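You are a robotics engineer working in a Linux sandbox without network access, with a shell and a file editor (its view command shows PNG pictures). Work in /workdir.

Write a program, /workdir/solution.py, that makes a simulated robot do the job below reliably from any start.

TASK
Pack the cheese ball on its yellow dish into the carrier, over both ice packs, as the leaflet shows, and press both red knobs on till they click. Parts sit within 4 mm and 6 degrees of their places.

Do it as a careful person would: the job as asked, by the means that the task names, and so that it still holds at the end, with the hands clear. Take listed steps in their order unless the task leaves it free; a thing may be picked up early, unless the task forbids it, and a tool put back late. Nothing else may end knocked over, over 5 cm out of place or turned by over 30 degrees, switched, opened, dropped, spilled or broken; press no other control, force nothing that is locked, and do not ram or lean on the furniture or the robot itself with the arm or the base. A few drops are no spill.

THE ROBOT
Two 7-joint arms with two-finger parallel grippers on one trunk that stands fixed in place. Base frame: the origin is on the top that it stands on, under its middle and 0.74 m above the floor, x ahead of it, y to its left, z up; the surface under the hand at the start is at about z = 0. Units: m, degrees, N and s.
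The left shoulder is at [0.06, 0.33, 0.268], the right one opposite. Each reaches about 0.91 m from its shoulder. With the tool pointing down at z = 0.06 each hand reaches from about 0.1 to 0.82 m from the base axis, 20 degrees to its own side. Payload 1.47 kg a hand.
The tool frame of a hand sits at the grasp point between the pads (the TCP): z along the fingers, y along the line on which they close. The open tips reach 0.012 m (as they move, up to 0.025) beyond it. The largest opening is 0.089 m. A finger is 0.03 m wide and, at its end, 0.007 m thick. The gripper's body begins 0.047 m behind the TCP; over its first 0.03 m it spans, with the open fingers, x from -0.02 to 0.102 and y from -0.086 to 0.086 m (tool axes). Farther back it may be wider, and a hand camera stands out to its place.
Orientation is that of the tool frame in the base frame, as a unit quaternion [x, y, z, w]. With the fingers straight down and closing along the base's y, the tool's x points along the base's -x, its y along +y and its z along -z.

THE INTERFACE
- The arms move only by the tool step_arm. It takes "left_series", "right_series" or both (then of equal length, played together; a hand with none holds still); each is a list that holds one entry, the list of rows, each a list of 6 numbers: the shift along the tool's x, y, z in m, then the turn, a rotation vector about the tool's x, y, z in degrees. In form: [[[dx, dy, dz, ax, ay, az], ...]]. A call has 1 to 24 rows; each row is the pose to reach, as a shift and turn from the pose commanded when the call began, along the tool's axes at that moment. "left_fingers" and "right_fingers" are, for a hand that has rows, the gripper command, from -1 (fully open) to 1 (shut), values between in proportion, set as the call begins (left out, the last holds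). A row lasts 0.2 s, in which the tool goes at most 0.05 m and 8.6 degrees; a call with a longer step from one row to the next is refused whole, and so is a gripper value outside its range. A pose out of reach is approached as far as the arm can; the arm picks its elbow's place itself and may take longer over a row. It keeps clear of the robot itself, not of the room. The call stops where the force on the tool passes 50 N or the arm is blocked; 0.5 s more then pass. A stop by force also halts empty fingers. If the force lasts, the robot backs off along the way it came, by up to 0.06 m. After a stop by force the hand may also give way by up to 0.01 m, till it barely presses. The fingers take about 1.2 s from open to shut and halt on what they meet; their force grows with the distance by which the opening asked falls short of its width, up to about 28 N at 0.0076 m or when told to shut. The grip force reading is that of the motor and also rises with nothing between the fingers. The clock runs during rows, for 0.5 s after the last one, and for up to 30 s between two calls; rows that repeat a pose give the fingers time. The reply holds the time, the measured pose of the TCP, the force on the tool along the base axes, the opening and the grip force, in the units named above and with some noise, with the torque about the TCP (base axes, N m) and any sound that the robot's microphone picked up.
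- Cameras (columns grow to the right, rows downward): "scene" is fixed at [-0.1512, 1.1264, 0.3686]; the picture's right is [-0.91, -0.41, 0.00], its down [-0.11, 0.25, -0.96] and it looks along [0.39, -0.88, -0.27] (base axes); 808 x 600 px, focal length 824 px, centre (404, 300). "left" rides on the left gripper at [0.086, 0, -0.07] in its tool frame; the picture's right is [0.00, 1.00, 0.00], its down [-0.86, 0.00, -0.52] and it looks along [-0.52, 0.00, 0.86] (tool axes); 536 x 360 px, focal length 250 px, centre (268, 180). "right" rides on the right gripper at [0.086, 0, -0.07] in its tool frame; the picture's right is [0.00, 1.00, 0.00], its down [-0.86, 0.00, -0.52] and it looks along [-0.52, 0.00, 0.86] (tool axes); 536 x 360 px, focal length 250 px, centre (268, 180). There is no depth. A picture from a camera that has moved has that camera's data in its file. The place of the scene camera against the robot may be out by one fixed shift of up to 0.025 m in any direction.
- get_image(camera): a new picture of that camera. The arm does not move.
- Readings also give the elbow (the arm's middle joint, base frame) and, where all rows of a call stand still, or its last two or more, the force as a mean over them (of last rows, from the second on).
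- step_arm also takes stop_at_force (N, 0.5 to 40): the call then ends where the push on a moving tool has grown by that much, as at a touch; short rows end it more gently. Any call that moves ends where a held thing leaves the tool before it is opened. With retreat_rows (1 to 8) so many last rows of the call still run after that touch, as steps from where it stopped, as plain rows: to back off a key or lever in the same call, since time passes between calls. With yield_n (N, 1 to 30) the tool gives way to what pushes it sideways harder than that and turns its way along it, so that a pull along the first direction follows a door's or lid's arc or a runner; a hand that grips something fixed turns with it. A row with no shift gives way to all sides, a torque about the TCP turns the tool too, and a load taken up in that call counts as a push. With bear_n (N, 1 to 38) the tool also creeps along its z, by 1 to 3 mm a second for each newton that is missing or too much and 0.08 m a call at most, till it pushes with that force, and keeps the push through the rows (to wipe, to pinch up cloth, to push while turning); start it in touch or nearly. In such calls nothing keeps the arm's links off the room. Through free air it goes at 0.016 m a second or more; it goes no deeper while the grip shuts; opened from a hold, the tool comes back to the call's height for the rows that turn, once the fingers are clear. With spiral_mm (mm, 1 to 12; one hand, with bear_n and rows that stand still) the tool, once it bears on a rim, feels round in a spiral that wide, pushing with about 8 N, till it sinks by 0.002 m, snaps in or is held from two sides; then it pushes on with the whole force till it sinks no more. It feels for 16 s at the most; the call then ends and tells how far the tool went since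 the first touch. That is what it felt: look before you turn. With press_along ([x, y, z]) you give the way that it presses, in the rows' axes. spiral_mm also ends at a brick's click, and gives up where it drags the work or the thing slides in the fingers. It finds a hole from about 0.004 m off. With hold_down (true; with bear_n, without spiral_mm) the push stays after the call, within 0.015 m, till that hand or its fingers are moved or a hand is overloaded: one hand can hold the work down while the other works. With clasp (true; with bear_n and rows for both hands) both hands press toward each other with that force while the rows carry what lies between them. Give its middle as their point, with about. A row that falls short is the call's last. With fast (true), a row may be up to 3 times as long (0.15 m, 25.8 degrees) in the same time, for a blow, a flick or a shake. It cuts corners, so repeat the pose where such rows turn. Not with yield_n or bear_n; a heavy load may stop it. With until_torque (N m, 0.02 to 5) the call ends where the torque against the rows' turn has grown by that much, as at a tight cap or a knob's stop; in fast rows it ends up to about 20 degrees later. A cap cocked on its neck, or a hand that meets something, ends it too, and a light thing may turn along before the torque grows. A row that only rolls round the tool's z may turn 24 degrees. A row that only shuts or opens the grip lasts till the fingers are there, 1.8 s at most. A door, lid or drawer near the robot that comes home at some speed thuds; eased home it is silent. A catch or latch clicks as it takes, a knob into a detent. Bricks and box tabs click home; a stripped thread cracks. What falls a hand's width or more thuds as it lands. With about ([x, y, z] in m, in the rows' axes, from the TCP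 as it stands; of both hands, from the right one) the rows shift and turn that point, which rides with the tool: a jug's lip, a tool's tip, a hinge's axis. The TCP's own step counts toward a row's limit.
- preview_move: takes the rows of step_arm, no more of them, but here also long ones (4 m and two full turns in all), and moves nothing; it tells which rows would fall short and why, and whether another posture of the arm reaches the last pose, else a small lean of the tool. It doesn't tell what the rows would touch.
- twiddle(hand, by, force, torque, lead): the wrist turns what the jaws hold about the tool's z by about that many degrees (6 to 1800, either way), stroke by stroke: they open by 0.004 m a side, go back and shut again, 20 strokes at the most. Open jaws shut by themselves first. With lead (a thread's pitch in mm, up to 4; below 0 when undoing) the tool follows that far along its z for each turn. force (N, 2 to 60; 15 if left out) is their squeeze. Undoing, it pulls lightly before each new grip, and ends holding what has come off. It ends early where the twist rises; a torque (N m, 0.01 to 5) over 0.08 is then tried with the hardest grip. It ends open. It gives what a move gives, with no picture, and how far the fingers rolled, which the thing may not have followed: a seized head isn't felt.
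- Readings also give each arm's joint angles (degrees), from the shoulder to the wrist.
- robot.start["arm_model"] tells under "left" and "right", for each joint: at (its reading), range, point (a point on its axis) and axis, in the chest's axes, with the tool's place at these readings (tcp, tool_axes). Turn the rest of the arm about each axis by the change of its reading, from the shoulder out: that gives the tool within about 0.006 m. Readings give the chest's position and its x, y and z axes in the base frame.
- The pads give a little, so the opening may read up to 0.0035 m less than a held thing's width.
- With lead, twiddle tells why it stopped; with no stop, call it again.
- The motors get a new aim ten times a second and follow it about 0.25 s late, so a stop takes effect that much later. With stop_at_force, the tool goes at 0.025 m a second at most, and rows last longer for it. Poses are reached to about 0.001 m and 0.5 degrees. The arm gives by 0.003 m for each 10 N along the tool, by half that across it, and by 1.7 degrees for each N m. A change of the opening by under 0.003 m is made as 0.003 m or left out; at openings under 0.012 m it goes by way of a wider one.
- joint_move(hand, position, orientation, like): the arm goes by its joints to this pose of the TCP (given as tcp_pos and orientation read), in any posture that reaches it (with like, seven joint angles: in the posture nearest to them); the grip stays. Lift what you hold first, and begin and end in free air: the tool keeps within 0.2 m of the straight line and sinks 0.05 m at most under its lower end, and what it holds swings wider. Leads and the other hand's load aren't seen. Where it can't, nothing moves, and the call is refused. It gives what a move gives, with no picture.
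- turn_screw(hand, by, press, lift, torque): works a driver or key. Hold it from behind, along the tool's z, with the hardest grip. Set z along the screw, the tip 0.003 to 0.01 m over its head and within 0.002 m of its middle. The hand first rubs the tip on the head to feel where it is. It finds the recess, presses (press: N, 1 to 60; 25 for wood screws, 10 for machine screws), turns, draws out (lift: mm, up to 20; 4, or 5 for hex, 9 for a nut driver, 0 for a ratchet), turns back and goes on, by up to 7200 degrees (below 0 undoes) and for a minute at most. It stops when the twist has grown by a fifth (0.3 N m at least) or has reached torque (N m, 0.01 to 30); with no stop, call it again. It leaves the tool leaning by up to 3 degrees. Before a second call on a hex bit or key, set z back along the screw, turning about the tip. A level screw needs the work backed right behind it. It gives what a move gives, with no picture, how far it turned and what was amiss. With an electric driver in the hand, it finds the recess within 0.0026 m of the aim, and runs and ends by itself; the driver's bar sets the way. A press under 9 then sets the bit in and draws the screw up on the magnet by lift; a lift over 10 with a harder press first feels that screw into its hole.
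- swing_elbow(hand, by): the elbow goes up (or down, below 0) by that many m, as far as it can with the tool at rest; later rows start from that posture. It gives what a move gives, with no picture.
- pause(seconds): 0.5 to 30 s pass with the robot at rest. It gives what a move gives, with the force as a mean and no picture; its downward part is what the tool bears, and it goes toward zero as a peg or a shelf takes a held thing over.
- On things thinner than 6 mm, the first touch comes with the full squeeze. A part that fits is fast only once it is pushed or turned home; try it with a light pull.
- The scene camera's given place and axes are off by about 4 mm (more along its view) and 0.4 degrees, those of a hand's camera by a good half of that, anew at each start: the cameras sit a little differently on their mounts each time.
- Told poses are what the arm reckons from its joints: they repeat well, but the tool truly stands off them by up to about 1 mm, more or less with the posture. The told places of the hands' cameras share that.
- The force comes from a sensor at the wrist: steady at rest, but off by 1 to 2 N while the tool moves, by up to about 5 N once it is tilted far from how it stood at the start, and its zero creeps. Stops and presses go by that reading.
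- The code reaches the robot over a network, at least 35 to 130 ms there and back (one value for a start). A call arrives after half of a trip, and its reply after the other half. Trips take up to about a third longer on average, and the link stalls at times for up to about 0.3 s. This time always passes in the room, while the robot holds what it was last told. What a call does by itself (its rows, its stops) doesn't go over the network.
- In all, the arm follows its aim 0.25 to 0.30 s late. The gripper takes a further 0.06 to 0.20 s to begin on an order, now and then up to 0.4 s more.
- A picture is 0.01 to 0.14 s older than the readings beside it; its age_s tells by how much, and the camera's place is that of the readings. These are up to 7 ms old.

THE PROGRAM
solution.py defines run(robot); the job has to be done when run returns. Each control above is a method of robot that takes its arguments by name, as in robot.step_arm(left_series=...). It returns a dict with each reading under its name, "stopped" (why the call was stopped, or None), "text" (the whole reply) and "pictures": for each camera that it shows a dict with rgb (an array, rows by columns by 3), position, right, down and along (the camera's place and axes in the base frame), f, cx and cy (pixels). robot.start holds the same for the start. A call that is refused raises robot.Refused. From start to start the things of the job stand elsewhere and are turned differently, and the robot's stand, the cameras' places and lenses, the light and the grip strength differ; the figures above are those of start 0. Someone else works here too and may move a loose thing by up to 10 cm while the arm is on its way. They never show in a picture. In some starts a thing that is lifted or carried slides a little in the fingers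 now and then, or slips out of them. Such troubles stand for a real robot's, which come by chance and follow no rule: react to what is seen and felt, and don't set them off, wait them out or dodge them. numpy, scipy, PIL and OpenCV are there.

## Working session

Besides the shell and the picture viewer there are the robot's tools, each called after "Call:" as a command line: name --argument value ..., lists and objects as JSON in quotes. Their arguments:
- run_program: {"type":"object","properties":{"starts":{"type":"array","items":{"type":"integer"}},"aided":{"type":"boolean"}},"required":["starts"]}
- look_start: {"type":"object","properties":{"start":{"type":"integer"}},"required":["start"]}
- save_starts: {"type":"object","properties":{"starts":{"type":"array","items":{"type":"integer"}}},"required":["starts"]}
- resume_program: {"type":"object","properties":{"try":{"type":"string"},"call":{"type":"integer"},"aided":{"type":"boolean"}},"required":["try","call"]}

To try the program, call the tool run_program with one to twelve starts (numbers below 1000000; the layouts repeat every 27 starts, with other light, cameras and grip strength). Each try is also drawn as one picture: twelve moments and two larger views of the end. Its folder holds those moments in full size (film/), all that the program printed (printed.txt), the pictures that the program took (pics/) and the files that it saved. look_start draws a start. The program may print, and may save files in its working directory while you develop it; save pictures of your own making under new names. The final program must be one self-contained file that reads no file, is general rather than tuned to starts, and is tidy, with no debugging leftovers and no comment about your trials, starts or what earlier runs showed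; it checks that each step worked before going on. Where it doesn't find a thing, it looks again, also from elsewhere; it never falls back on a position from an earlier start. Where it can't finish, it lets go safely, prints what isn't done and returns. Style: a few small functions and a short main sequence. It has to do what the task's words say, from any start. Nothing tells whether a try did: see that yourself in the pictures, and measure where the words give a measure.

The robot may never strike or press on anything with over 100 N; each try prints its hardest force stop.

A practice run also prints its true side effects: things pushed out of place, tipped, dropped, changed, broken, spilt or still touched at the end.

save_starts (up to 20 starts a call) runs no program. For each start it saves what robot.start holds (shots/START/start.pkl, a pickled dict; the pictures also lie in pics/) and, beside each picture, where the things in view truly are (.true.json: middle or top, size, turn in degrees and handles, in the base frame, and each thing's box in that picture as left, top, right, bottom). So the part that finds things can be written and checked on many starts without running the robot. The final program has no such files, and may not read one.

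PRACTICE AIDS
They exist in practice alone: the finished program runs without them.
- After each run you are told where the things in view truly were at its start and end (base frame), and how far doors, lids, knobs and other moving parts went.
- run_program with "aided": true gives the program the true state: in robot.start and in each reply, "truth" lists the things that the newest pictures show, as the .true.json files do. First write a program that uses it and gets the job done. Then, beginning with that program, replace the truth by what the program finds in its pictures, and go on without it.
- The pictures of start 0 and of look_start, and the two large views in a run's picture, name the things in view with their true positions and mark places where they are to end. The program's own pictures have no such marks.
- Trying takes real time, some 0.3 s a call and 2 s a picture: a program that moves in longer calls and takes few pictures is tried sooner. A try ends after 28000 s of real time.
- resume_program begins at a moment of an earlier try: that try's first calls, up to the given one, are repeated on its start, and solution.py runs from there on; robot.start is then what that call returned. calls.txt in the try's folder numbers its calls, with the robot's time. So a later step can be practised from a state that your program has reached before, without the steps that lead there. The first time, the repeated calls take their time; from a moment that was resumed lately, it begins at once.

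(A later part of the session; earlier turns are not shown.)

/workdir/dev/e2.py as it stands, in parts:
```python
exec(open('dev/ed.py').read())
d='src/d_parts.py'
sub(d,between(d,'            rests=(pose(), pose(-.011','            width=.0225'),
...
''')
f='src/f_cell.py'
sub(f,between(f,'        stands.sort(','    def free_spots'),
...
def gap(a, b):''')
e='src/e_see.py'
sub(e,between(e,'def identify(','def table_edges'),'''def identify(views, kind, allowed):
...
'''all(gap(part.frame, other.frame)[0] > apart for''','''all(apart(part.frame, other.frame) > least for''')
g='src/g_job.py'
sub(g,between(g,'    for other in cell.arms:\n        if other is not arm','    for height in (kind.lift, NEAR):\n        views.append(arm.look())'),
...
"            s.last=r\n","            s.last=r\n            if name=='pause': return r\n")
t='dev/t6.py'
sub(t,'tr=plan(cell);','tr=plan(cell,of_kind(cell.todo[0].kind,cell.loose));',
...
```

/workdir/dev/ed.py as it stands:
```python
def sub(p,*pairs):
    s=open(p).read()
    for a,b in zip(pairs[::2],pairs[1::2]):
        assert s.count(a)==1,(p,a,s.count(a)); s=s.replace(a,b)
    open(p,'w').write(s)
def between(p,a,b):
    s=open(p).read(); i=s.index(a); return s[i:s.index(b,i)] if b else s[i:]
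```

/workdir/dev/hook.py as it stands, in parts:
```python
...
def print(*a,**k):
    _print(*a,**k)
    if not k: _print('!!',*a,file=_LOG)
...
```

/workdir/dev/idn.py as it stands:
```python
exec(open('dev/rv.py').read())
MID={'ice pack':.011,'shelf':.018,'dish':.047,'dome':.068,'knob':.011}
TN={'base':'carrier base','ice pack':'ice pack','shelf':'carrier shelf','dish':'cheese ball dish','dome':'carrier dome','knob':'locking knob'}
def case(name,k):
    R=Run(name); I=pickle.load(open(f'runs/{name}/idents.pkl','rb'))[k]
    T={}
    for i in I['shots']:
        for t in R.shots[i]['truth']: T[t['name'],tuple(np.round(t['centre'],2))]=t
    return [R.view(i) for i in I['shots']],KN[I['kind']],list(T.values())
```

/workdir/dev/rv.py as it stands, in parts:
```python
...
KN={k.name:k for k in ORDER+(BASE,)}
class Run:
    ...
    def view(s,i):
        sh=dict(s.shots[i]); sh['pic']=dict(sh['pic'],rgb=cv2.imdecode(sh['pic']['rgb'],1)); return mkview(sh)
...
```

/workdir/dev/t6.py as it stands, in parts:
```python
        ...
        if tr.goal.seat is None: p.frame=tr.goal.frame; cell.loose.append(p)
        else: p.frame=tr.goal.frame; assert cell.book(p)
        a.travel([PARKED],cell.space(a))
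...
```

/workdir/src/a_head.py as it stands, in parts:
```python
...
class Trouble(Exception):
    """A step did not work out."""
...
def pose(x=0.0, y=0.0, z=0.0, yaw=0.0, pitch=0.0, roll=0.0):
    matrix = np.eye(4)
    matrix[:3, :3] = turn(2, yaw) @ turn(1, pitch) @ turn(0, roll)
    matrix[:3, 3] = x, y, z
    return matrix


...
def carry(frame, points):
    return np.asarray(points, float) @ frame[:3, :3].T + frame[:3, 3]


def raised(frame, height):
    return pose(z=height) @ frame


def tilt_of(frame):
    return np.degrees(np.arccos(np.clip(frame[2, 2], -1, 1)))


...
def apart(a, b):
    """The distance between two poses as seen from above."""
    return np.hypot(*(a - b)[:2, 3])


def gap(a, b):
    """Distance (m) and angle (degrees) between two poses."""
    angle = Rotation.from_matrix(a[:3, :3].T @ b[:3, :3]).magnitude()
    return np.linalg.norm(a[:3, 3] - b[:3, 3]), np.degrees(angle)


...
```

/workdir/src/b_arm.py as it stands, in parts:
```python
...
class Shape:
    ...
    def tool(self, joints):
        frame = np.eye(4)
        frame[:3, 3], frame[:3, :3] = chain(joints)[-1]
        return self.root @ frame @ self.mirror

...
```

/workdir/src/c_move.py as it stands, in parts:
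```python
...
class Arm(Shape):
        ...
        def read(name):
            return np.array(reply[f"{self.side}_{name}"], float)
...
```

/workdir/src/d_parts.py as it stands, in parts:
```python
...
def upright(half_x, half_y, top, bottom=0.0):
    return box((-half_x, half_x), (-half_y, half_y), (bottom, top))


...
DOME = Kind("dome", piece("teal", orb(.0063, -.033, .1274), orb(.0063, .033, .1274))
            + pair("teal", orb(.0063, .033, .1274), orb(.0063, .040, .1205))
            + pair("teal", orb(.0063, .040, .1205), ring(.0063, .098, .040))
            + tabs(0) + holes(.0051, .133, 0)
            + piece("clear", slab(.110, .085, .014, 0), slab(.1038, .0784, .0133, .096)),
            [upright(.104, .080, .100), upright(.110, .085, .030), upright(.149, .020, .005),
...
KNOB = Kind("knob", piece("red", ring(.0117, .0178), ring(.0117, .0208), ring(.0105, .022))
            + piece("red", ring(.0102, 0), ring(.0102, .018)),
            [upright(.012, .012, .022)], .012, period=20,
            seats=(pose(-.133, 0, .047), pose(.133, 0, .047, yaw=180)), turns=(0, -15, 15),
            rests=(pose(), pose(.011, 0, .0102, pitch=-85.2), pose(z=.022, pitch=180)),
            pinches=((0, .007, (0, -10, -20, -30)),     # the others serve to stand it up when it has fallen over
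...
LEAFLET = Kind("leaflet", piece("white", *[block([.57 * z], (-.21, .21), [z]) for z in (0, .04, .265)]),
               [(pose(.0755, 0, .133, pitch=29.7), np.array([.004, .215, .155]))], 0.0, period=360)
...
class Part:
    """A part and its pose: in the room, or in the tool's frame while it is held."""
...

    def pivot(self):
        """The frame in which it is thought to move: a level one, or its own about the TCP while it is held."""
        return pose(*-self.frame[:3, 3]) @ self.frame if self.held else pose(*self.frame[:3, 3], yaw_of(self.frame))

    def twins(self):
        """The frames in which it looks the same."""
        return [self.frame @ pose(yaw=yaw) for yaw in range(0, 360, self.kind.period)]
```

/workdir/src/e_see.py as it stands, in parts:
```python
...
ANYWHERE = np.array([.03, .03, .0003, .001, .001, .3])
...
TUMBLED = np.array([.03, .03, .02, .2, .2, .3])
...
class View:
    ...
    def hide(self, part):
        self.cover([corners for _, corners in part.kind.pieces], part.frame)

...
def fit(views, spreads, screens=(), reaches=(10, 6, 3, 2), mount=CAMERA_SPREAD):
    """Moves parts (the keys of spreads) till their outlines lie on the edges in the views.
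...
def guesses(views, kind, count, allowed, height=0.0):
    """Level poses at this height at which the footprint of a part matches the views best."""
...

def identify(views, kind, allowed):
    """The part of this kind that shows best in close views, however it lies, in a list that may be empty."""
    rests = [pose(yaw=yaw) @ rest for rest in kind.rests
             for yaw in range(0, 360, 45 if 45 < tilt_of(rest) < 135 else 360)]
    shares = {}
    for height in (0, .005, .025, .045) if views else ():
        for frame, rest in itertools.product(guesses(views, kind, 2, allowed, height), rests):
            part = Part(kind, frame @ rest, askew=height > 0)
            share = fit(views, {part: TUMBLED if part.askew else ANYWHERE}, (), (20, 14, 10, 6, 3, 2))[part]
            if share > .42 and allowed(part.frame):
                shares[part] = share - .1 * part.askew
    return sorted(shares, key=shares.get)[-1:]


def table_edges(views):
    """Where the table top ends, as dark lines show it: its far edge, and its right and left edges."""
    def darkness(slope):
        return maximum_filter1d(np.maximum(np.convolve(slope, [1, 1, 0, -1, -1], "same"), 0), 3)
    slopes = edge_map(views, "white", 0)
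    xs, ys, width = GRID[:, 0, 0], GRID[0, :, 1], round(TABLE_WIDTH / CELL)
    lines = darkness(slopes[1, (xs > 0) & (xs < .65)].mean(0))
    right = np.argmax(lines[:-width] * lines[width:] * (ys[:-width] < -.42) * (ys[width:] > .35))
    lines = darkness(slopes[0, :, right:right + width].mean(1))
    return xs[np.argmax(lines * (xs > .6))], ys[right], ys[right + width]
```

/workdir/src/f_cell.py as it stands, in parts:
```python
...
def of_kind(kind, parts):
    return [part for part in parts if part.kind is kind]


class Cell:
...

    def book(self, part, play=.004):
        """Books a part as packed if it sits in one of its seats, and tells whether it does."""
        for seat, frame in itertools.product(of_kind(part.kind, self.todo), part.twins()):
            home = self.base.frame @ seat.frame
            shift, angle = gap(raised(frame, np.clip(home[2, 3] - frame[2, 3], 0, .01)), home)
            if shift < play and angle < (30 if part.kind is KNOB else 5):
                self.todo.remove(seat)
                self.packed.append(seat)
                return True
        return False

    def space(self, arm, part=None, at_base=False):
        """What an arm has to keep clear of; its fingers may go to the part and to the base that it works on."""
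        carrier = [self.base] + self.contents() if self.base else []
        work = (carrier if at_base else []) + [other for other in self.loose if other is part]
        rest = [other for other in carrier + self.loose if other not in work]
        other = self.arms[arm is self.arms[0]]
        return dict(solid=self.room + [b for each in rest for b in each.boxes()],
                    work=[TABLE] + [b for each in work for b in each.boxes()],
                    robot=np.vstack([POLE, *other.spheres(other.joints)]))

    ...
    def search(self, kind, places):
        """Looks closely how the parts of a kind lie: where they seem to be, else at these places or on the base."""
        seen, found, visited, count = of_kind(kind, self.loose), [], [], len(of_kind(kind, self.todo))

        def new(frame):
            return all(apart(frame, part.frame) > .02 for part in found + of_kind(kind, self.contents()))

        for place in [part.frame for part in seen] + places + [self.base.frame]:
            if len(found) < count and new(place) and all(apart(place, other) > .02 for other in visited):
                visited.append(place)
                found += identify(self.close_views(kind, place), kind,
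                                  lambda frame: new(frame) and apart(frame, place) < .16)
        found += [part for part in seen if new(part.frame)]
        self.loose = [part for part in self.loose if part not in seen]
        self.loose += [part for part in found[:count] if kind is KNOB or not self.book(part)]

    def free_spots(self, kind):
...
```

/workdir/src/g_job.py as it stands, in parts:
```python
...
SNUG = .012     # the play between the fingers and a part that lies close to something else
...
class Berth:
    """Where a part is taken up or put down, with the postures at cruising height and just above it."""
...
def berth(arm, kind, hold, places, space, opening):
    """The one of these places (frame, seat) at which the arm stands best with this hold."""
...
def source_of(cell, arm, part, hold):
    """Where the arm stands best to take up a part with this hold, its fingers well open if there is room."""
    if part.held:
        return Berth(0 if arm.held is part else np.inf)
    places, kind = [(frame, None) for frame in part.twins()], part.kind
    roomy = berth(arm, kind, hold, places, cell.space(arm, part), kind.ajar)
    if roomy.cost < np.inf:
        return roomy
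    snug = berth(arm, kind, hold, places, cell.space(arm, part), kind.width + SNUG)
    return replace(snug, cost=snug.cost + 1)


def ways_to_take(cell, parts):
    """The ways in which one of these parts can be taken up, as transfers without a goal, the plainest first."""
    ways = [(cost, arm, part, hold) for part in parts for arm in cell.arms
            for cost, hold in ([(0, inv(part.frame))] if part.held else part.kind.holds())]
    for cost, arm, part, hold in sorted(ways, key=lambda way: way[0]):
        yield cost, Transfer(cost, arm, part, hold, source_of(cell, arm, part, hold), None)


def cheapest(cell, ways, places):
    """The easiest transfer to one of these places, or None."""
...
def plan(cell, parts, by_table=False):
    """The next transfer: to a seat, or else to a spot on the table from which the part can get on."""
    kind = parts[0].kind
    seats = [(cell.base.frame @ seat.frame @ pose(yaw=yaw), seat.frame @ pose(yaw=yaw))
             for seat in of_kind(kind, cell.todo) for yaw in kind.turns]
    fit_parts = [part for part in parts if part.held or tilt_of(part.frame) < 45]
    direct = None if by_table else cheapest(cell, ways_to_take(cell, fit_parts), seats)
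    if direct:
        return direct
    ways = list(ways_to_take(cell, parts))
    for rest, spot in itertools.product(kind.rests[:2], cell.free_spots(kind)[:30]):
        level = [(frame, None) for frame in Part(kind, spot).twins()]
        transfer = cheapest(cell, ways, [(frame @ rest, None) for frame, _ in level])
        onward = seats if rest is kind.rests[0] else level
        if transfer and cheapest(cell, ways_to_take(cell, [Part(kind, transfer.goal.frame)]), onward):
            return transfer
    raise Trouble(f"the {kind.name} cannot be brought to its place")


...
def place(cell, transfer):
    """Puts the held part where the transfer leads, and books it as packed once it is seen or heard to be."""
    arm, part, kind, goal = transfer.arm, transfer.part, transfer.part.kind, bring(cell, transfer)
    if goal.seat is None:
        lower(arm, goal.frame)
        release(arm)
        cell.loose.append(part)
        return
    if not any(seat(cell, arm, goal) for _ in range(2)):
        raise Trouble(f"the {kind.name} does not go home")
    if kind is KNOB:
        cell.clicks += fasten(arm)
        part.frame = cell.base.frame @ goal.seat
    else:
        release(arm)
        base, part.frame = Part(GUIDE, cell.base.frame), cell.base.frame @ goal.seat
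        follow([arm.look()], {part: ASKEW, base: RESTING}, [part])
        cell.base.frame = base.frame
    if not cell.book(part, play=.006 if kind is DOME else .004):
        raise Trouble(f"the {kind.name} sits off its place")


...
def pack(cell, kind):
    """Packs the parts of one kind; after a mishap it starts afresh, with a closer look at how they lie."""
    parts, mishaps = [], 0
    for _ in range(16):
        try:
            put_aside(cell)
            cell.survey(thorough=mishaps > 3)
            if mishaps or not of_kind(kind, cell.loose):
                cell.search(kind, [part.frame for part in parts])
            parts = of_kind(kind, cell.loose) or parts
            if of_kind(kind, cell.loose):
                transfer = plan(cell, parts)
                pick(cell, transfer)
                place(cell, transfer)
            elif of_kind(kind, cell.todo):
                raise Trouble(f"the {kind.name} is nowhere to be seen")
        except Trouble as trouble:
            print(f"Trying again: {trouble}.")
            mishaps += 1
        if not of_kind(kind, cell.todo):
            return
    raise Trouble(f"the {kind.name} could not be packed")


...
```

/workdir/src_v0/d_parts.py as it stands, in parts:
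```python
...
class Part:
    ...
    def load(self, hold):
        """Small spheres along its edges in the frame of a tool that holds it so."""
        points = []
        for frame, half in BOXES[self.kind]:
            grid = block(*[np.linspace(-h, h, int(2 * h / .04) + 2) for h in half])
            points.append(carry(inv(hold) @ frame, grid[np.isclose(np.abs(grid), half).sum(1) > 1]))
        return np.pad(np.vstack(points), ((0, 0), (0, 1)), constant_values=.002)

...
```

```bash
cd /workdir && cat > dev/e3.py <<'E'
exec(open('dev/ed.py').read())
e='src/e_see.py'
sub(e,between(e,'def identify(','def table_edges'),'''def attitudes(kind, askew):
    """The poses from which to try how a part lies, as seen from where it would stand upright."""
    if kind is KNOB or not askew:
        return [pose(yaw=yaw) @ rest for rest in kind.rests
                for yaw in range(0, 360, 45 if 45 < tilt_of(rest) < 135 else 360)]
    return [pose(z=kind.level, pitch=pitch, roll=roll) @ pose(z=-kind.level)
            for pitch, roll in ((0, 0), (15, 0), (-15, 0), (0, 18), (0, -18))]


def identify(views, kind, allowed):
    """The part of this kind that shows best in close views, however it lies, in a list that may be empty."""
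    shares = {}
    for height in (0, .005, .025, .045, .065) if views else ():
        for frame, attitude in itertools.product(guesses(views, kind, 3, allowed, height), attitudes(kind, height > 0)):
            part = Part(kind, frame @ attitude, askew=height > 0)
            spread = {part: TUMBLED if part.askew else ANYWHERE}
            share = fit(views, spread, (), (20, 14, 10, 6))[part] > .08 and fit(views, spread)[part]
            if share > .42 and allowed(part.middle()) and (part.middle()[2, 3] > kind.level + .005) == part.askew:
                shares[part] = share - .1 * part.askew
    return sorted(shares, key=shares.get)[-1:]


''')
sub('src/d_parts.py','''    def pivot(self):''','''    def middle(self):
        return self.frame @ pose(z=self.kind.level)

    def pivot(self):''')
f='src/f_cell.py'
sub(f,between(f,'    def book(','    def space('),'''    def seat_of(self, part, play=.004):
        """The free seat in which a part sits, or None."""
        for seat, frame in itertools.product(of_kind(part.kind, self.todo), part.twins()):
            home = self.base.frame @ seat.frame
            shift, angle = gap(raised(frame, np.clip(home[2, 3] - frame[2, 3], 0, .01)), home)
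            if shift < play and angle < (30 if part.kind is KNOB else 5):
                return seat
        return None

''',
'apart(frame, part.frame) > .02 for part in found +','apart(frame, part.middle()) > .02 for part in found +',
'''if new(part.frame)]
        self.loose = [part for part in self.loose if part not in seen]
        self.loose += [part for part in found[:count] if kind is KNOB or not self.book(part)]
''','''if new(part.middle())]
        self.loose = [part for part in self.loose if part not in seen] + found[:count]
''')
g='src/g_job.py'
sub(g,between(g,'    places, kind = [(frame, None) for frame in part.twins()]','def ways_to_take'),
'''    places, kind = [(frame, None) for frame in part.twins()], part.kind
    for extra, opening, at_base in [(0, kind.ajar, False), (1, kind.width + SNUG, False)] + [
            (5, kind.width + kind.slack, True)] * part.askew:
        source = berth(arm, kind, hold, places, cell.space(arm, part, at_base), opening)
        if source.cost < np.inf:
            return replace(source, cost=source.cost + extra)
    return Berth(np.inf)


''',
'''    fit_parts = [part for part in parts if part.held or tilt_of(part.frame) < 45]
    direct = None if by_table else cheapest(cell, ways_to_take(cell, fit_parts), seats)
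''','''    ready = [part for part in parts if part.held or (tilt_of(part.frame) < 45 and not part.askew)]
    direct = None if by_table else cheapest(cell, ways_to_take(cell, ready), seats)
''',
'''    if not cell.book(part, play=.006 if kind is DOME else .004):
        raise Trouble(f"the {kind.name} sits off its place")
''','''    filled = cell.seat_of(part, play=.006 if kind is DOME else .004)
    if not filled:
        raise Trouble(f"the {kind.name} sits off its place")
    cell.todo.remove(filled)
    cell.packed.append(filled)
''',
'''                transfer = plan(cell, parts)
''','''                transfer = plan(cell, [part for part in parts if part.askew] or parts)
''')
sub('dev/t6.py','p.frame=tr.goal.frame; assert cell.book(p)','p.frame=tr.goal.frame; s=cell.seat_of(p); cell.todo.remove(s); cell.packed.append(s)')
E
python dev/e3.py; cat >> dev/idn.py <<'E'
import glob,time
def evalid(pat,only=None,show=3.0):
    for name in sorted(glob.glob(pat)):
        name=name[5:]; seen=set(); n=0; t0=time.time(); R=Run(name)
        for k,I in enumerate(pickle.load(open(f'runs/{name}/idents.pkl','rb'))):
            if only and I['kind'] not in only or not I['shots']: continue
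            kind=KN[I['kind']]; T={}
            for i in I['shots']:
                for t in R.shots[i]['truth']: T[t['name'],tuple(np.round(t['centre'],2))]=t
            V=[R.view(i) for i in I['shots']]; place=np.mean([v.tool@pose(-.02) for v in V],0)
            ts=[t for t in T.values() if t['name']==TN[kind.name] and np.hypot(*(t['centre'][:2]-place[:2,3]))<.15]
            key=tuple(sorted((*np.round(t['centre'],2),t['tilt']//20) for t in ts))
            if not ts or key in seen: continue
            seen.add(key); n+=1
            for t in T.values():
                if t['name']=='leaflet':
                    for v in V: v.hide(Part(LEAFLET,pose(*t['centre'][:2],0,t['yaw']+90)@pose(-.0755)))
            t=min(ts,key=lambda t:np.hypot(*(t['centre'][:2]-place[:2,3]))-.001*t['tilt']); others=[o for o in ts if o is not t]
            r=identify(V,kind,lambda f:apart(f,place)<.16 and all(apart(f,pose(*o['centre']))>.02 for o in others))
            if not r: print(name,k,kind.name,'NONE',t['centre'],t['tilt']); continue
            p=r[0]; e=1000*(carry(p.frame,(0,0,MID[kind.name]))-t['centre']); dt=tilt_of(p.frame)-t['tilt']
            if np.abs(e[:2]).max()>show or abs(e[2])>6 or abs(dt)>6 or (p.askew and t['centre'][2]<MID[kind.name]+.002): print(name,k,kind.name,e.round(1),round(dt),t['centre'],t['tilt'],p.askew)
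        print(name,n,'cases',f'{(time.time()-t0)/max(n,1):.1f}s each',flush=True)
E
cat > dev/tmp.py <<'E'
exec(open('dev/idn.py').read())
evalid(sys.argv[1])
E
(python dev/tmp.py 'runs/016_start[138]' > /tmp/a.txt 2>&1 & python dev/tmp.py 'runs/016_start1[059]' > /tmp/b.txt 2>&1; wait; cat /tmp/a.txt /tmp/b.txt)
```

```text
016_start1 5 cases 3.1s each
016_start3 10 knob [ 1.8 -0.1 -3.5] -6 [0.39, -0.321, 0.062] 62 True
016_start3 13 cases 2.3s each
016_start8 11 cases 2.4s each
016_start10 0 ice pack [ 75.  136.8  -0.1] 0 [0.17, -0.022, 0.011] 0 False
016_start10 17 knob [2.5 0.6 1.3] 7 [0.404, -0.062, 0.063] 60 True
016_start10 18 cases 2.3s each
016_start15 1 ice pack NONE [0.336, -0.148, 0.051] 92
016_start15 2 cases 2.5s each
016_start19 8 cases 3.1s each
```

```bash
cd /workdir; ls; wc -l src/*; cat dev/mk.sh; cat src/a_head.py src/b_arm.py
```

```text
__pycache__
dev
pics
runs
shots
solution.py
src
src_v0
src_v1
src_v2
src_v3
start0
   78 src/a_head.py
  149 src/b_arm.py
  199 src/c_move.py
  162 src/d_parts.py
  264 src/e_see.py
  165 src/f_cell.py
  346 src/g_job.py
 1363 total
#!/bin/bash
# mk.sh [dev [drops-dict]]
cd /workdir; if [ "$1" = dev ]; then cat src/[a-g]_*.py dev/hook.py > solution.py; else cat src/[a-g]_*.py > solution.py; fi
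if [ -n "$2" ]; then echo "_DROPS=$2" >> solution.py; cat dev/drop.py >> solution.py; fi
python -m py_compile solution.py && wc -l solution.py
"""Packs the cheese ball carrier: two ice packs, shelf, dish, dome and two knobs."""
import copy
import heapq
import itertools
from dataclasses import dataclass, replace

import cv2
import numpy as np
from scipy.ndimage import maximum_filter1d
from scipy.spatial.transform import Rotation


class Trouble(Exception):
    """A step did not work out."""


# ---------------------------------------------------------------- poses

def turn(axis, degrees):
    """Rotation matrices about a coordinate axis, for any array of angles."""
    angle = np.radians(degrees)
    i, j = (axis + 1) % 3, (axis + 2) % 3
    matrix = np.zeros(np.shape(angle) + (3, 3))
    matrix[..., axis, axis] = 1
    matrix[..., i, i] = matrix[..., j, j] = np.cos(angle)
    matrix[..., j, i] = np.sin(angle)
    matrix[..., i, j] = -np.sin(angle)
    return matrix


def pose(x=0.0, y=0.0, z=0.0, yaw=0.0, pitch=0.0, roll=0.0):
    matrix = np.eye(4)
    matrix[:3, :3] = turn(2, yaw) @ turn(1, pitch) @ turn(0, roll)
    matrix[:3, 3] = x, y, z
    return matrix


def nudge(step):
    """The pose for a shift (m) and a rotation vector (rad)."""
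    matrix = pose(*step[:3])
    matrix[:3, :3] = Rotation.from_rotvec(step[3:]).as_matrix()
    return matrix


def carry(frame, points):
    return np.asarray(points, float) @ frame[:3, :3].T + frame[:3, 3]


def raised(frame, height):
    return pose(z=height) @ frame


def tilt_of(frame):
    return np.degrees(np.arccos(np.clip(frame[2, 2], -1, 1)))


def yaw_of(frame):
    return np.degrees(np.arctan2(frame[1, 0], frame[0, 0]))


def wrap(degrees, period=360.0):
    return (degrees + period / 2) % period - period / 2


def apart(a, b):
    """The distance between two poses as seen from above."""
    return np.hypot(*(a - b)[:2, 3])


def gap(a, b):
    """Distance (m) and angle (degrees) between two poses."""
    angle = Rotation.from_matrix(a[:3, :3].T @ b[:3, :3]).magnitude()
    return np.linalg.norm(a[:3, 3] - b[:3, 3]), np.degrees(angle)


inv = np.linalg.inv
DOWN = pose(pitch=180)


# ---------------------------------------------------------------- the arm's shape

# The right arm's chain; the left arm is its mirror image.
LINKS = np.array([[0, 0, 0], [0, 0, 0], [0, 0, 0], [.0525, 0, .293], [-.0775, 0, .3425],
                  [0, 0, 0], [-.076, 0, .247]])
# The joints are kept within these angles, where the arm is not twisted round itself.
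LOW = np.array([-130, -75, -110, 23, -85, 2, -175])
HIGH = np.array([140, 90, 110, 181, 85, 170, 175])
PARKED = np.array([80, 8, -80, 50, 0, 128, 0.0])
WIDE_OPEN = .089
# How far the links from the upper arm to the hand may stand off the posture that was asked for.
SWAY = (.005, .02, .02, .01, .005, 0)
# Capsules round the links: joint frame, one end, other end, radius.
HULL = [(0, (0, 0, -.25), (0, 0, 0), .047), (0, (0, 0, 0), (0, .09, 0), .05),
        (1, (0, .09, 0), (0, .085, .11), .048), (1, (0, .085, .11), (0, 0, .12), .048),
        (2, (0, 0, .12), (0, 0, .2), .048), (2, (0, 0, .2), (.0525, 0, .293), .046),
        (2, (.0525, 0, .293), (.0525, -.08, .293), .046),
        (3, (0, -.08, 0), (-.0775, -.07, .08), .042), (3, (-.0775, -.07, .08), (-.0775, 0, .09), .042),
        (3, (-.0775, 0, .09), (-.0775, 0, .19), .042),
        (4, (0, 0, -.15), (0, -.06, -.07), .033), (4, (0, -.06, -.07), (0, -.06, 0), .035),
        (5, (0, -.04, 0), (0, .025, 0), .041), (5, (0, 0, 0), (-.076, 0, 0), .041),
        (5, (-.076, 0, 0), (-.076, 0, .09), .041),
        (6, (0, -.015, -.125), (0, .015, -.125), .039), (6, (0, -.025, -.092), (0, .025, -.092), .03),
        (6, (.04, 0, -.105), (.086, 0, -.07), .012), (6, (.087, -.004, -.07), (.087, .004, -.07), .019)]


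def beads(start, end, radius):
    """A capsule as a row of spheres: x, y, z, radius."""
    count = int(np.ceil(np.linalg.norm(np.subtract(end, start)) / (.8 * radius))) + 1
    return np.linspace([*start, radius], [*end, radius], count)


def tip_reach(opening):
    """How far the fingertips reach beyond the TCP at this opening."""
    return np.sqrt(.055 ** 2 - (opening / 2 - .009) ** 2) - .030


def chain(joints):
    """Origins and axes of the seven joint frames, seen from the shoulder; the last is the tool."""
    place, axes, frames = np.zeros(3), np.eye(3), []
    for j, link in enumerate(LINKS):
        place = place + axes @ link
        axes = axes @ turn(1 if j % 2 else 2, joints[..., j] + 180 * (j == 6))
        frames.append((place, axes))
    return frames


def solve(tool, rolls):
    """Joint angles [roll, branch, 7] for a tool pose seen from the shoulder; NaN if there are none."""
    rolls = np.asarray(rolls, float)
    hand = tool[:3, :3] @ turn(2, -rolls - 180)
    wrist = tool[:3, 3] - hand @ LINKS[6]
    upper, fore = LINKS[3], LINKS[4]
    bend = (np.sum(wrist ** 2, 1) - upper @ upper - fore @ fore) / (
        2 * np.linalg.norm(upper) * np.linalg.norm(fore))
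    found = []
    with np.errstate(invalid="ignore"):
        q4 = np.degrees(np.arccos(bend) + np.arctan(upper[0] / upper[2]) - np.arctan(fore[0] / fore[2]))
        in_fore = turn(1, -q4) @ upper + fore
        in_hand = np.einsum("nij,ni->nj", hand, wrist)
        swing = np.arccos(in_fore[:, 2] / np.hypot(in_hand[:, 0], in_hand[:, 2]))
    for sign in (1, -1):
        q6 = np.degrees(sign * swing - np.arctan2(in_hand[:, 0], in_hand[:, 2]))
        bent = np.einsum("nij,nj->ni", turn(1, q6), in_hand)
        q5 = np.degrees(np.arctan2(0, in_fore[:, 0]) - np.arctan2(bent[:, 1], bent[:, 0]))
        m = hand @ turn(1, -q6) @ turn(2, -q5) @ turn(1, -q4)
        q1, q3 = np.degrees([np.arctan2(m[:, 1, 2], m[:, 0, 2]), np.arctan2(m[:, 2, 1], -m[:, 2, 0])])
        q2 = np.degrees(np.arccos(np.clip(m[:, 2, 2], -1, 1)))
        found += [[q1, q2, q3, q4, q5, q6, rolls], [q1 + 180, -q2, q3 + 180, q4, q5, q6, rolls]]
    joints = wrap(np.transpose(found, (2, 0, 1)))
    joints[~np.all((joints > LOW + 4) & (joints < HIGH - 4), axis=2)] = np.nan
    return joints


def strain(joints):
    """How awkward postures are: twisted, nearly stretched or folded, or close to a joint's end."""
    room = np.minimum(joints - LOW, HIGH - joints)
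    return (np.sum(np.maximum(0, 1 - room / 25) ** 2, -1) + np.maximum(0, 1 - (joints[..., 3] - 23) / 30) ** 2
            + np.sum((joints[..., [0, 2, 4]] / [250, 130, 180]) ** 2, -1))


def box_distance(points, boxes):
    """Distance of each point from the nearest of the boxes (pose, half sizes)."""
    nearest = np.full(points.shape[:-1], np.inf)
    for frame, half in boxes:
        out = np.abs((points - frame[:3, 3]) @ frame[:3, :3]) - half
        inside = np.minimum(out.max(-1), 0)
        nearest = np.minimum(nearest, np.sqrt(np.sum(np.maximum(out, 0) ** 2, -1)) + inside)
    return nearest


def sphere_distance(a, b):
    """Least distance between two sets of spheres [..., n, 4] and [..., m, 4]."""
    pa, pb = a[..., :3], np.swapaxes(b[..., :3], -1, -2)
    square = np.sum(pa ** 2, -1)[..., None] + np.sum(pb ** 2, -2)[..., None, :] - 2 * pa @ pb
    return (np.sqrt(np.maximum(square, 0)) - a[..., 3:] - b[..., None, :, 3]).min((-1, -2))


class Shape:
    """Kinematics and collision spheres of one arm."""

    def __init__(self, side, shoulder):
        self.mirror = np.diag([1.0, 1.0 if side == "right" else -1.0, 1.0, 1.0])
        self.root = pose(*shoulder) @ self.mirror
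        self.hull = [np.vstack([beads(*c[1:]) for c in HULL if c[0] == j]) for j in range(7)]

    def tool(self, joints):
        frame = np.eye(4)
        frame[:3, 3], frame[:3, :3] = chain(joints)[-1]
        return self.root @ frame @ self.mirror

    def postures(self, tool, rolls):
        return solve(inv(self.root) @ tool @ self.mirror, rolls)

    def nearest(self, tool, like):
        """The posture for a tool pose that is closest to a given one, or None."""
        joints = self.postures(tool, like[6] + np.arange(-40, 41, 2)).reshape(-1, 7)
        away = np.linalg.norm(joints - like, axis=1)
        return None if np.isnan(away).all() else joints[np.nanargmin(away)]

    def spheres(self, joints, opening=WIDE_OPEN, load=()):
        """Spheres in the room for each joint frame, and last for the fingers and their load."""
        side, tip = opening / 2, tip_reach(opening)
        knuckles = beads((0, -side - .022, -.067), (0, side + .022, -.067), .02)
        fingers = [beads((x, s * (side + .001), tip - .008), (x, s * (side + .012), -.04), .008)
                   for x in (-.008, .008) for s in (1, -1)]
        local = [*self.hull[:6], np.vstack([self.hull[6], knuckles]),
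                 np.vstack([*fingers, np.reshape(load, (-1, 4))]) @ self.mirror]
        frames = chain(joints)
        groups = []
        for (place, axes), balls in zip(frames + frames[-1:], local):
            centres = carry(self.root, place[..., None, :] + balls[:, :3] @ np.swapaxes(axes, -1, -2))
            radii = np.broadcast_to(balls[:, 3:], centres.shape[:-1] + (1,))
            groups.append(np.concatenate([centres, radii], -1))
        return groups

    def clearance(self, joints, space, opening=WIDE_OPEN, load=()):
        """Least distance of the arm in these postures [n, 7] from itself and its surroundings."""
        groups = self.spheres(joints, opening, load)
        limb, hand = np.concatenate(groups[1:7], 1), groups[7]
        sway = np.concatenate([np.full(group.shape[1], SWAY[j]) for j, group in enumerate(groups[1:7])])
        limb_gap = box_distance(limb[..., :3], space["solid"] + space["work"]) - limb[..., 3] - sway
        hand_gap = box_distance(hand[..., :3], space["solid"]) - hand[..., 3]
        return np.min([limb_gap.min(1), hand_gap.min(1),
                       sphere_distance(np.concatenate(groups[1:], 1), space["robot"]) / 2,     # a wider berth
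                       sphere_distance(np.concatenate(groups[4:], 1), np.concatenate(groups[:3], 1)),
                       sphere_distance(np.concatenate(groups[6:], 1), np.concatenate(groups[3:5], 1))], 0)
```

```bash
cd /workdir; cat src/c_move.py src/d_parts.py
```

```text
# ---------------------------------------------------------------- moving

CRUISE = .175       # the hand and its load cross the table above this height
ROLLS = np.arange(-170, 171, 5.0)


def shortest(nodes, passable, verdicts):
    """The shortest chain of nodes from the first to the second; links are tested only when needed."""
    def length(i, j):
        return np.linalg.norm(nodes[i] - nodes[j])
    queue, done = [(0.0, 0.0, [0])], set()
    while queue:
        _, cost, path = heapq.heappop(queue)
        link, last = tuple(path[-2:]), path[-1]
        if last in done:
            continue
        if len(link) == 2 and link not in verdicts:
            verdicts[link] = passable(nodes[link[0]], nodes[last])
        if not verdicts.get(link, True):
            continue
        if last == 1:
            return [nodes[i] for i in path]
        done.add(last)
        for other in set(range(len(nodes))) - done:
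            total = cost + length(last, other) + 20
            heapq.heappush(queue, (total + length(other, 1), total, path + [other]))
    return None


class Arm(Shape):
    """One arm: its latest readings, its plans and its moves."""

    def __init__(self, robot, side):
        chest = robot.start["chest position"]
        super().__init__(side, np.add(chest, robot.start["arm_model"][side]["point"][0]))
        self.robot, self.side, self.heard, self.refused = robot, side, "", np.zeros((0, 7))
        self.held = self.gripped = self.mount = None    # a part; its pose and the camera's when it was gripped
        self.note(robot.start)

    def note(self, reply):
        def read(name):
            return np.array(reply[f"{self.side}_{name}"], float)
        self.at = pose(*read("tcp_pos"))
        self.at[:3, :3] = Rotation.from_quat(read("orientation")).as_matrix()
        self.joints, self.opening = read("joint angles"), float(read("gripper_width"))
        self.heard += str(reply.get("heard", ""))
        if self.held and self.opening < self.held.kind.width - .004:
            raise Trouble(f"the {self.let_go().kind.name} slipped out of the fingers")
        return reply.get("stopped")

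    def let_go(self):
        """Opens the fingers; the part that they held is taken to stay where it is."""
        part, self.held = self.held, None
        part.frame, part.held = self.at @ part.frame, False
        self.set_fingers(part.kind.width + part.kind.slack)
        return part

    @property
    def load(self):
        return self.held.kind.beads(self.held.frame) if self.held else ()

    def look(self):
        self.note(self.robot.pause(seconds=.5))
        return View(self.robot.get_image(camera=self.side)["pictures"][self.side], self)

    def step(self, rows, opening=None, **options):
        options[f"{self.side}_series"] = [np.asarray(rows, float).tolist()]
        if opening is not None:
            options[f"{self.side}_fingers"] = float(np.clip(1 - 2 * opening / WIDE_OPEN, -1, 1))
        return self.note(self.robot.step_arm(**options))

    def glide(self, *targets, stride=.012, **options):
        """Goes straight through these poses; returns why it was stopped, if it was."""
        ways = [inv(self.at) @ target for target in (self.at, *targets)]
        marks = np.array([np.r_[way[:3, 3], Rotation.from_matrix(way[:3, :3]).as_rotvec(degrees=True)] for way in ways])
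        lengths = np.linalg.norm(np.diff(marks, axis=0) / ([stride] * 3 + [4] * 3), axis=1)
        counts = (lengths / max(1, lengths.sum() / (23 - len(targets)))).astype(int) + 1
        rows = [row for a, b, count in zip(marks, marks[1:], counts) for row in np.linspace(a, b, count + 1)[1:]]
        return self.step(rows + rows[-1:], **options)

    def set_fingers(self, opening):
        self.step(np.zeros((2, 6)), opening)

    def bear(self, force, rows=10, **options):
        """Presses straight down with this force."""
        self.step(np.zeros((rows, 6)), bear_n=force, press_along=(-self.at[2, :3]).tolist(), **options)

    def top_of(self, tool, load=()):
        """The pose above this one from which the hand can cross the table."""
        balls = np.vstack([[0, 0, .02, .015], np.reshape(load, (-1, 4))])
        rise = CRUISE - np.min(carry(tool, balls[:, :3])[:, 2] - balls[:, 3])
        if rise < .005:
            return tool
        top = raised(tool, rise)
        out = carry(top, (0, 0, -.247)) - self.root[:3, 3]
        reach = np.hypot(*out[:2])
        limit = .076 + np.sqrt(max(.625 ** 2 - out[2] ** 2, 0))
        top[:2, 3] -= out[:2] / reach * max(0, reach - limit)
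        return top

    def station(self, tools, space, opening=WIDE_OPEN, load=()):
        """The best run of postures through poses that lie one above the other: (cost, postures)."""
        runs = [self.postures(tools[0], ROLLS)]
        for tool in tools[1:]:
            options = self.postures(tool, ROLLS)
            jump = np.nan_to_num(np.abs(options[:, None] - runs[-1][:, :, None]).max(-1), nan=999)
            chosen = np.take_along_axis(options, jump.argmin(-1)[..., None], 1)
            runs.append(np.where(jump.min(-1)[..., None] < 50, chosen, np.nan))
        runs = np.stack(runs, 2).reshape(-1, len(tools), 7)
        runs = runs[~np.isnan(runs).any((1, 2))]
        if not len(runs):
            return np.inf, None
        runs = runs[np.argsort(strain(runs).max(1))[:40]]
        clear = self.clearance(runs.reshape(-1, 7), space, opening, load).reshape(len(runs), -1).min(1)
        cost = np.where(clear > .003, strain(runs).max(1) + 3 * np.maximum(0, 1 - clear / .035) ** 2, np.inf)
        cost += self.refusals(runs, 30).sum(1)
        return cost.min(), runs[cost.argmin()]

    def refusals(self, joints, reach):
        """How often postures within so many degrees of these were refused."""
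        return np.sum(np.abs(joints[..., None, :] - self.refused).max(-1) < reach, -1)

    def waypoint(self, like, level, dice):
        """A random high posture near a given one; a held part stays as level as it is in the pose level."""
        like = like + dice.normal(0, 15, 7)
        tool = self.tool(like)
        place = pose(*tool[:2, 3], dice.uniform(.2, np.clip(tool[2, 3] + .1, .3, .6)), yaw_of(tool))
        tilt = pose(yaw=-yaw_of(level)) @ level if self.held else pose(roll=180)
        place[:3, :3] = place[:3, :3] @ tilt[:3, :3]
        return self.nearest(place, like)

    def route(self, start, goal, space):
        """Postures that lead from one high posture to another, by way of random ones where needed."""
        space = dict(space, solid=space["solid"] + [box((-9, 9), (-9, 9), (-1, CRUISE - .045))])
        ends, load, level = np.array([start, goal]), self.load, self.tool(start)
        tight = self.clearance(ends, space, self.opening, load) - .004

        def tilt(line):
            upright = (self.mirror @ self.held.frame)[:3, 2]
            return np.degrees(np.arccos(np.clip(chain(line)[-1][1][:, 2] @ upright, -1, 1)))

        def height(line):
            return self.root[2, 3] + chain(line)[-1][0][:, 2]

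        def passable(a, b):
            line = np.linspace(a, b, int(np.abs(b - a).max() / 3) + 2)
            if self.held and (tilt(line).max() > tilt(ends).max() + 35 or height(line).max() > height(ends).max() + rise):
                return False
            away = np.abs(line[:, None] - ends).max(2)
            needed = np.minimum(np.min(tight + margin / 40 * away, 1), margin)
            return (not self.refusals(line[away.min(1) > 10], 5).any()
                    and np.all(self.clearance(line, space, self.opening, load) > needed))

        dice, nodes = np.random.default_rng(len(self.refused)), [start, goal]
        for margin, rise in ((.02, .06), (.02, .15), (.01, .25), (0, 1)):
            verdicts = {}
            for _ in range(3):
                path = shortest(nodes, passable, verdicts)
                if path:
                    return path
                more = [self.waypoint(start + share * (goal - start), level, dice) for share in dice.random(20)]
                nodes += [node for node in more if node is not None and passable(node, node)]
        self.refused = np.vstack([self.refused, goal])
        raise Trouble(f"there is no free way for the {self.side} arm")

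    def turn_to(self, joints, splits=2):
        """One move by the joints; if it is refused, it is tried in halves."""
        tool = self.tool(joints)
        try:
            return self.note(self.robot.joint_move(
                hand=self.side, position=tool[:3, 3].tolist(), like=joints.tolist(),
                orientation=Rotation.from_matrix(tool[:3, :3]).as_quat().tolist()))
        except self.robot.Refused as refusal:
            if splits:
                return self.turn_to((self.joints + joints) / 2, splits - 1) or self.turn_to(joints, splits - 1)
            self.refused = np.vstack([self.refused, joints])
            raise Trouble(f"the {self.side} arm refused a move: {refusal}") from None

    def swing(self, goal):
        """Goes to a posture by the joints, in pieces short enough to keep to the planned line."""
        way = np.abs(goal - self.joints)
        if way.max() < 1 or (way.max() < 12 and gap(self.at, self.tool(goal))[0] < .003):
            return
        for joints in np.linspace(self.joints, goal, int(np.max(way / ([60] * 6 + [120]))) + 2)[1:]:
            before = self.joints
            stopped = self.turn_to(joints)
            if stopped:
                self.turn_to(before)
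                raise Trouble(f"the {self.side} arm was {stopped}")

    def travel(self, postures, space):
        """Rises, crosses the table to the first of these postures and goes on through the others."""
        top = self.top_of(self.at, self.load)
        top = self.joints if top is self.at else self.nearest(top, self.joints)
        if top is None:
            raise Trouble(f"the {self.side} arm cannot rise")
        for joints in self.route(top, postures[0], space) + list(postures[1:]):
            self.swing(joints)


# ---------------------------------------------------------------- the parts

def ring(radius, z, x=0.0, y=0.0, count=24):
    angle = np.linspace(0, 2 * np.pi, count, endpoint=False)
    return np.c_[x + radius * np.cos(angle), y + radius * np.sin(angle), np.full(count, z)]


def slab(half_x, half_y, corner, *heights):
    """Level rectangles with rounded corners, one at each height."""
    return np.vstack([ring(corner, z, sx * (half_x - corner), sy * (half_y - corner), 20)
                      for z in heights for sx in (1, -1) for sy in (1, -1)])


def orb(radius, x, z):
    return np.vstack([ring(radius * np.cos(a), z + radius * np.sin(a), x, count=20)
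                      for a in np.linspace(-1.4, 1.4, 11)])


def block(xs, ys, zs):
    return np.array(list(itertools.product(xs, ys, zs)), float)


def piece(colour, *corners):
    return [(colour, np.vstack(corners))]


def pair(colour, *corners):
    """A piece and its twin half a turn away."""
    return [(colour, np.vstack(corners) * (s, s, 1)) for s in (1, -1)]


def box(xs, ys, zs):
    """A box between these bounds as (pose, half sizes)."""
    low, high = np.transpose([xs, ys, zs])
    return pose(*(low + high) / 2), (high - low) / 2


def upright(half_x, half_y, top, bottom=0.0):
    return box((-half_x, half_x), (-half_y, half_y), (bottom, top))


@dataclass(eq=False)
class Kind:
    """What a part is like. Its frame lies under its middle, with x along its length."""
    name: str
    pieces: list            # convex pieces whose outlines can be seen: (colour, corners)
    boxes: list             # what to keep clear of
    level: float            # height at which its outline is looked for
    period: int = 180       # the turn after which it looks the same
    seats: tuple = ()       # its places in the base's frame
    turns: tuple = (0, 180)     # the ways round in which it is put there
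    rests: tuple = (pose(),)    # the ways in which it can lie on the table, the right one first
    pinches: tuple = ()     # places for the fingertips, with the leans of the hand there: (x, height, leans)
    lean: float = 0.0       # the best of these leans
    width: float = 0.0      # between the fingers
    ajar: float = 0.0       # the opening with which it is approached
    slack: float = .016     # how far the fingers open to let it go
    lift: float = .06       # how far it goes straight up or down
    back: float = 0.0       # how far the hand draws back over the seat to bring the base's end into view

    def holds(self):
        """Ways to hold it, the plainest first: (cost, the tool's pose in its frame)."""
        ways = []
        for x, height, leans in self.pinches:
            for lean in leans:
                tips = pose(x, 0, height + .015 * abs(np.sin(np.radians(lean)))) @ DOWN @ pose(pitch=lean)
                cost = abs(lean - self.lean) / 25 + 25 * abs(x - self.pinches[0][0])
                ways.append((cost, tips @ pose(z=-tip_reach(self.width))))
        return sorted(ways, key=lambda way: way[0])

    def beads(self, frame):
        """Small spheres along its edges when it stands in this frame."""
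        points = []
        for middle, half in self.boxes:
            grid = block(*[np.linspace(-h, h, int(2 * h / .04) + 2) for h in half])
            points.append(carry(frame @ middle, grid[np.isclose(np.abs(grid), half).sum(1) > 1]))
        return np.pad(np.vstack(points), ((0, 0), (0, 1)), constant_values=.002)


def tub(colour):
    return (piece(colour, slab(.110, .085, .014, .0405, .0057), slab(.106, .080, .010, 0))
            + pair(colour, block((.108, .1487), (-.0217, .0217), (.035, .0405))))


def holes(radius, x, y):
    return pair("hole", ring(radius, 0, x, y), ring(radius, .004, x, y))


def tabs(z):
    return pair("white", block((.110, .149), (-.0203, .0203), (z, z + .004)))


LEANS = (0, -10, 10, -20, 20, -30, 30, 40)      # about the line on which the fingers close
PINS = pair("teal", ring(.0038, .0445, .133), orb(.0038, .133, .0572))
WALLS = [box((-.110, .110), (.081, .085), (0, .041)), box((.106, .110), (-.085, .085), (0, .041)),
         box((.110, .149), (-.022, .022), (.034, .041)), box((.128, .138), (-.005, .005), (.04, .061))]
BASE = Kind("base", tub("teal") + PINS,
            [upright(.110, .085, .005)] + WALLS + [(pose(yaw=180) @ frame, half) for frame, half in WALLS], .03)
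PACK = Kind("ice pack", piece("blue", slab(.0748, .0262, .0054, .0022, .019), slab(.0726, .024, .003, 0, .0212)),
            [upright(.075, .0265, .022)], .012, seats=(pose(0, .04, .005), pose(0, -.04, .005)),
            pinches=tuple((x, .009, LEANS) for x in (0, -.015, .015, -.035, .035, -.055, .055)),
            width=.053, ajar=.075, slack=.005, back=.045)
SHELF = Kind("shelf", piece("white", slab(.1047, .0796, .010, 0, .004))
             + holes(.0086, .078, .052) + holes(.0086, .078, -.052)
             + pair("cover", block((.08, .1), (-.003, .003), (.004, .036))),
             [upright(.105, .080, .012), upright(.100, .003, .036)], .004, seats=(pose(z=.030),),
             pinches=((-.087, .012, LEANS),), width=.006, ajar=.035, lift=.08)
DISH = Kind("dish", piece("yellow", *[ring(r, z, count=48) for r, z in ((.05, .0023), (.0574, .012), (.0574, .014))])
            + pair("yellow", *[block([x], (-.0027, .0027), [z]) for x, z in
                               ((.0555, .051), (.0733, .051), (.0735, .0236), (.051, .008))])
            + piece("cover", orb(.044, 0, .051)),
            [upright(.057, .040, .014), upright(.040, .057, .014), upright(.038, .038, .095),
             upright(.074, .003, .051)], .02, seats=(pose(z=.034),),
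            pinches=((-.0645, .028, (0, -10, -20, -30)),), width=.006, ajar=.035, lift=.08)
DOME = Kind("dome", piece("teal", orb(.0063, -.033, .1274), orb(.0063, .033, .1274))
            + pair("teal", orb(.0063, .033, .1274), orb(.0063, .040, .1205))
            + pair("teal", orb(.0063, .040, .1205), ring(.0063, .098, .040))
            + tabs(0) + holes(.0051, .133, 0)
            + piece("clear", slab(.110, .085, .014, 0), slab(.1038, .0784, .0133, .096)),
            [upright(.104, .080, .100), upright(.110, .085, .030), upright(.149, .020, .005),
             upright(.046, .006, .137)], .122, seats=(pose(z=.0405),),
            pinches=((0, .116, LEANS),), lean=10, width=.013, ajar=.045, lift=.11)
KNOB = Kind("knob", piece("red", ring(.0117, .0178), ring(.0117, .0208), ring(.0105, .022))
            + piece("red", ring(.0102, 0), ring(.0102, .018)),
            [upright(.012, .012, .022)], .012, period=20,
            seats=(pose(-.133, 0, .047), pose(.133, 0, .047, yaw=180)), turns=(0, -15, 15),
            rests=(pose(), pose(.011, 0, .0102, pitch=-85.2), pose(z=.022, pitch=180)),
            pinches=((0, .007, (0, -10, -20, -30)),     # the others serve to stand it up when it has fallen over
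                     (-.003, .002, (-30,)), (-.007, -.004, (90,)), (.0048, .0052, (150,))),
            width=.0225, ajar=.05)
LEAFLET = Kind("leaflet", piece("white", *[block([.57 * z], (-.21, .21), [z]) for z in (0, .04, .265)]),
               [(pose(.0755, 0, .133, pitch=29.7), np.array([.004, .215, .155]))], 0.0, period=360)
# The base as it shows from close by, maybe through the dome, and as it shows from afar with the dome on.
GUIDE = replace(BASE, pieces=tub("misty") + PINS)
CLOSED = replace(BASE, level=.1625,
                 pieces=[(colour, corners + (0, 0, .0405)) for colour, corners in DOME.pieces] + tub("misty"))
ORDER = (PACK, SHELF, DISH, DOME, KNOB)


@dataclass(eq=False)
class Part:
    """A part and its pose: in the room, or in the tool's frame while it is held."""
    kind: Kind
    frame: np.ndarray
    held: bool = False
    askew: bool = False     # it lies on something other than the table

    def boxes(self):
        return [(self.frame @ frame, half) for frame, half in self.kind.boxes]

    def middle(self):
        return self.frame @ pose(z=self.kind.level)

    def pivot(self):
        """The frame in which it is thought to move: a level one, or its own about the TCP while it is held."""
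        return pose(*-self.frame[:3, 3]) @ self.frame if self.held else pose(*self.frame[:3, 3], yaw_of(self.frame))

    def twins(self):
        """The frames in which it looks the same."""
        return [self.frame @ pose(yaw=yaw) for yaw in range(0, 360, self.kind.period)]
```

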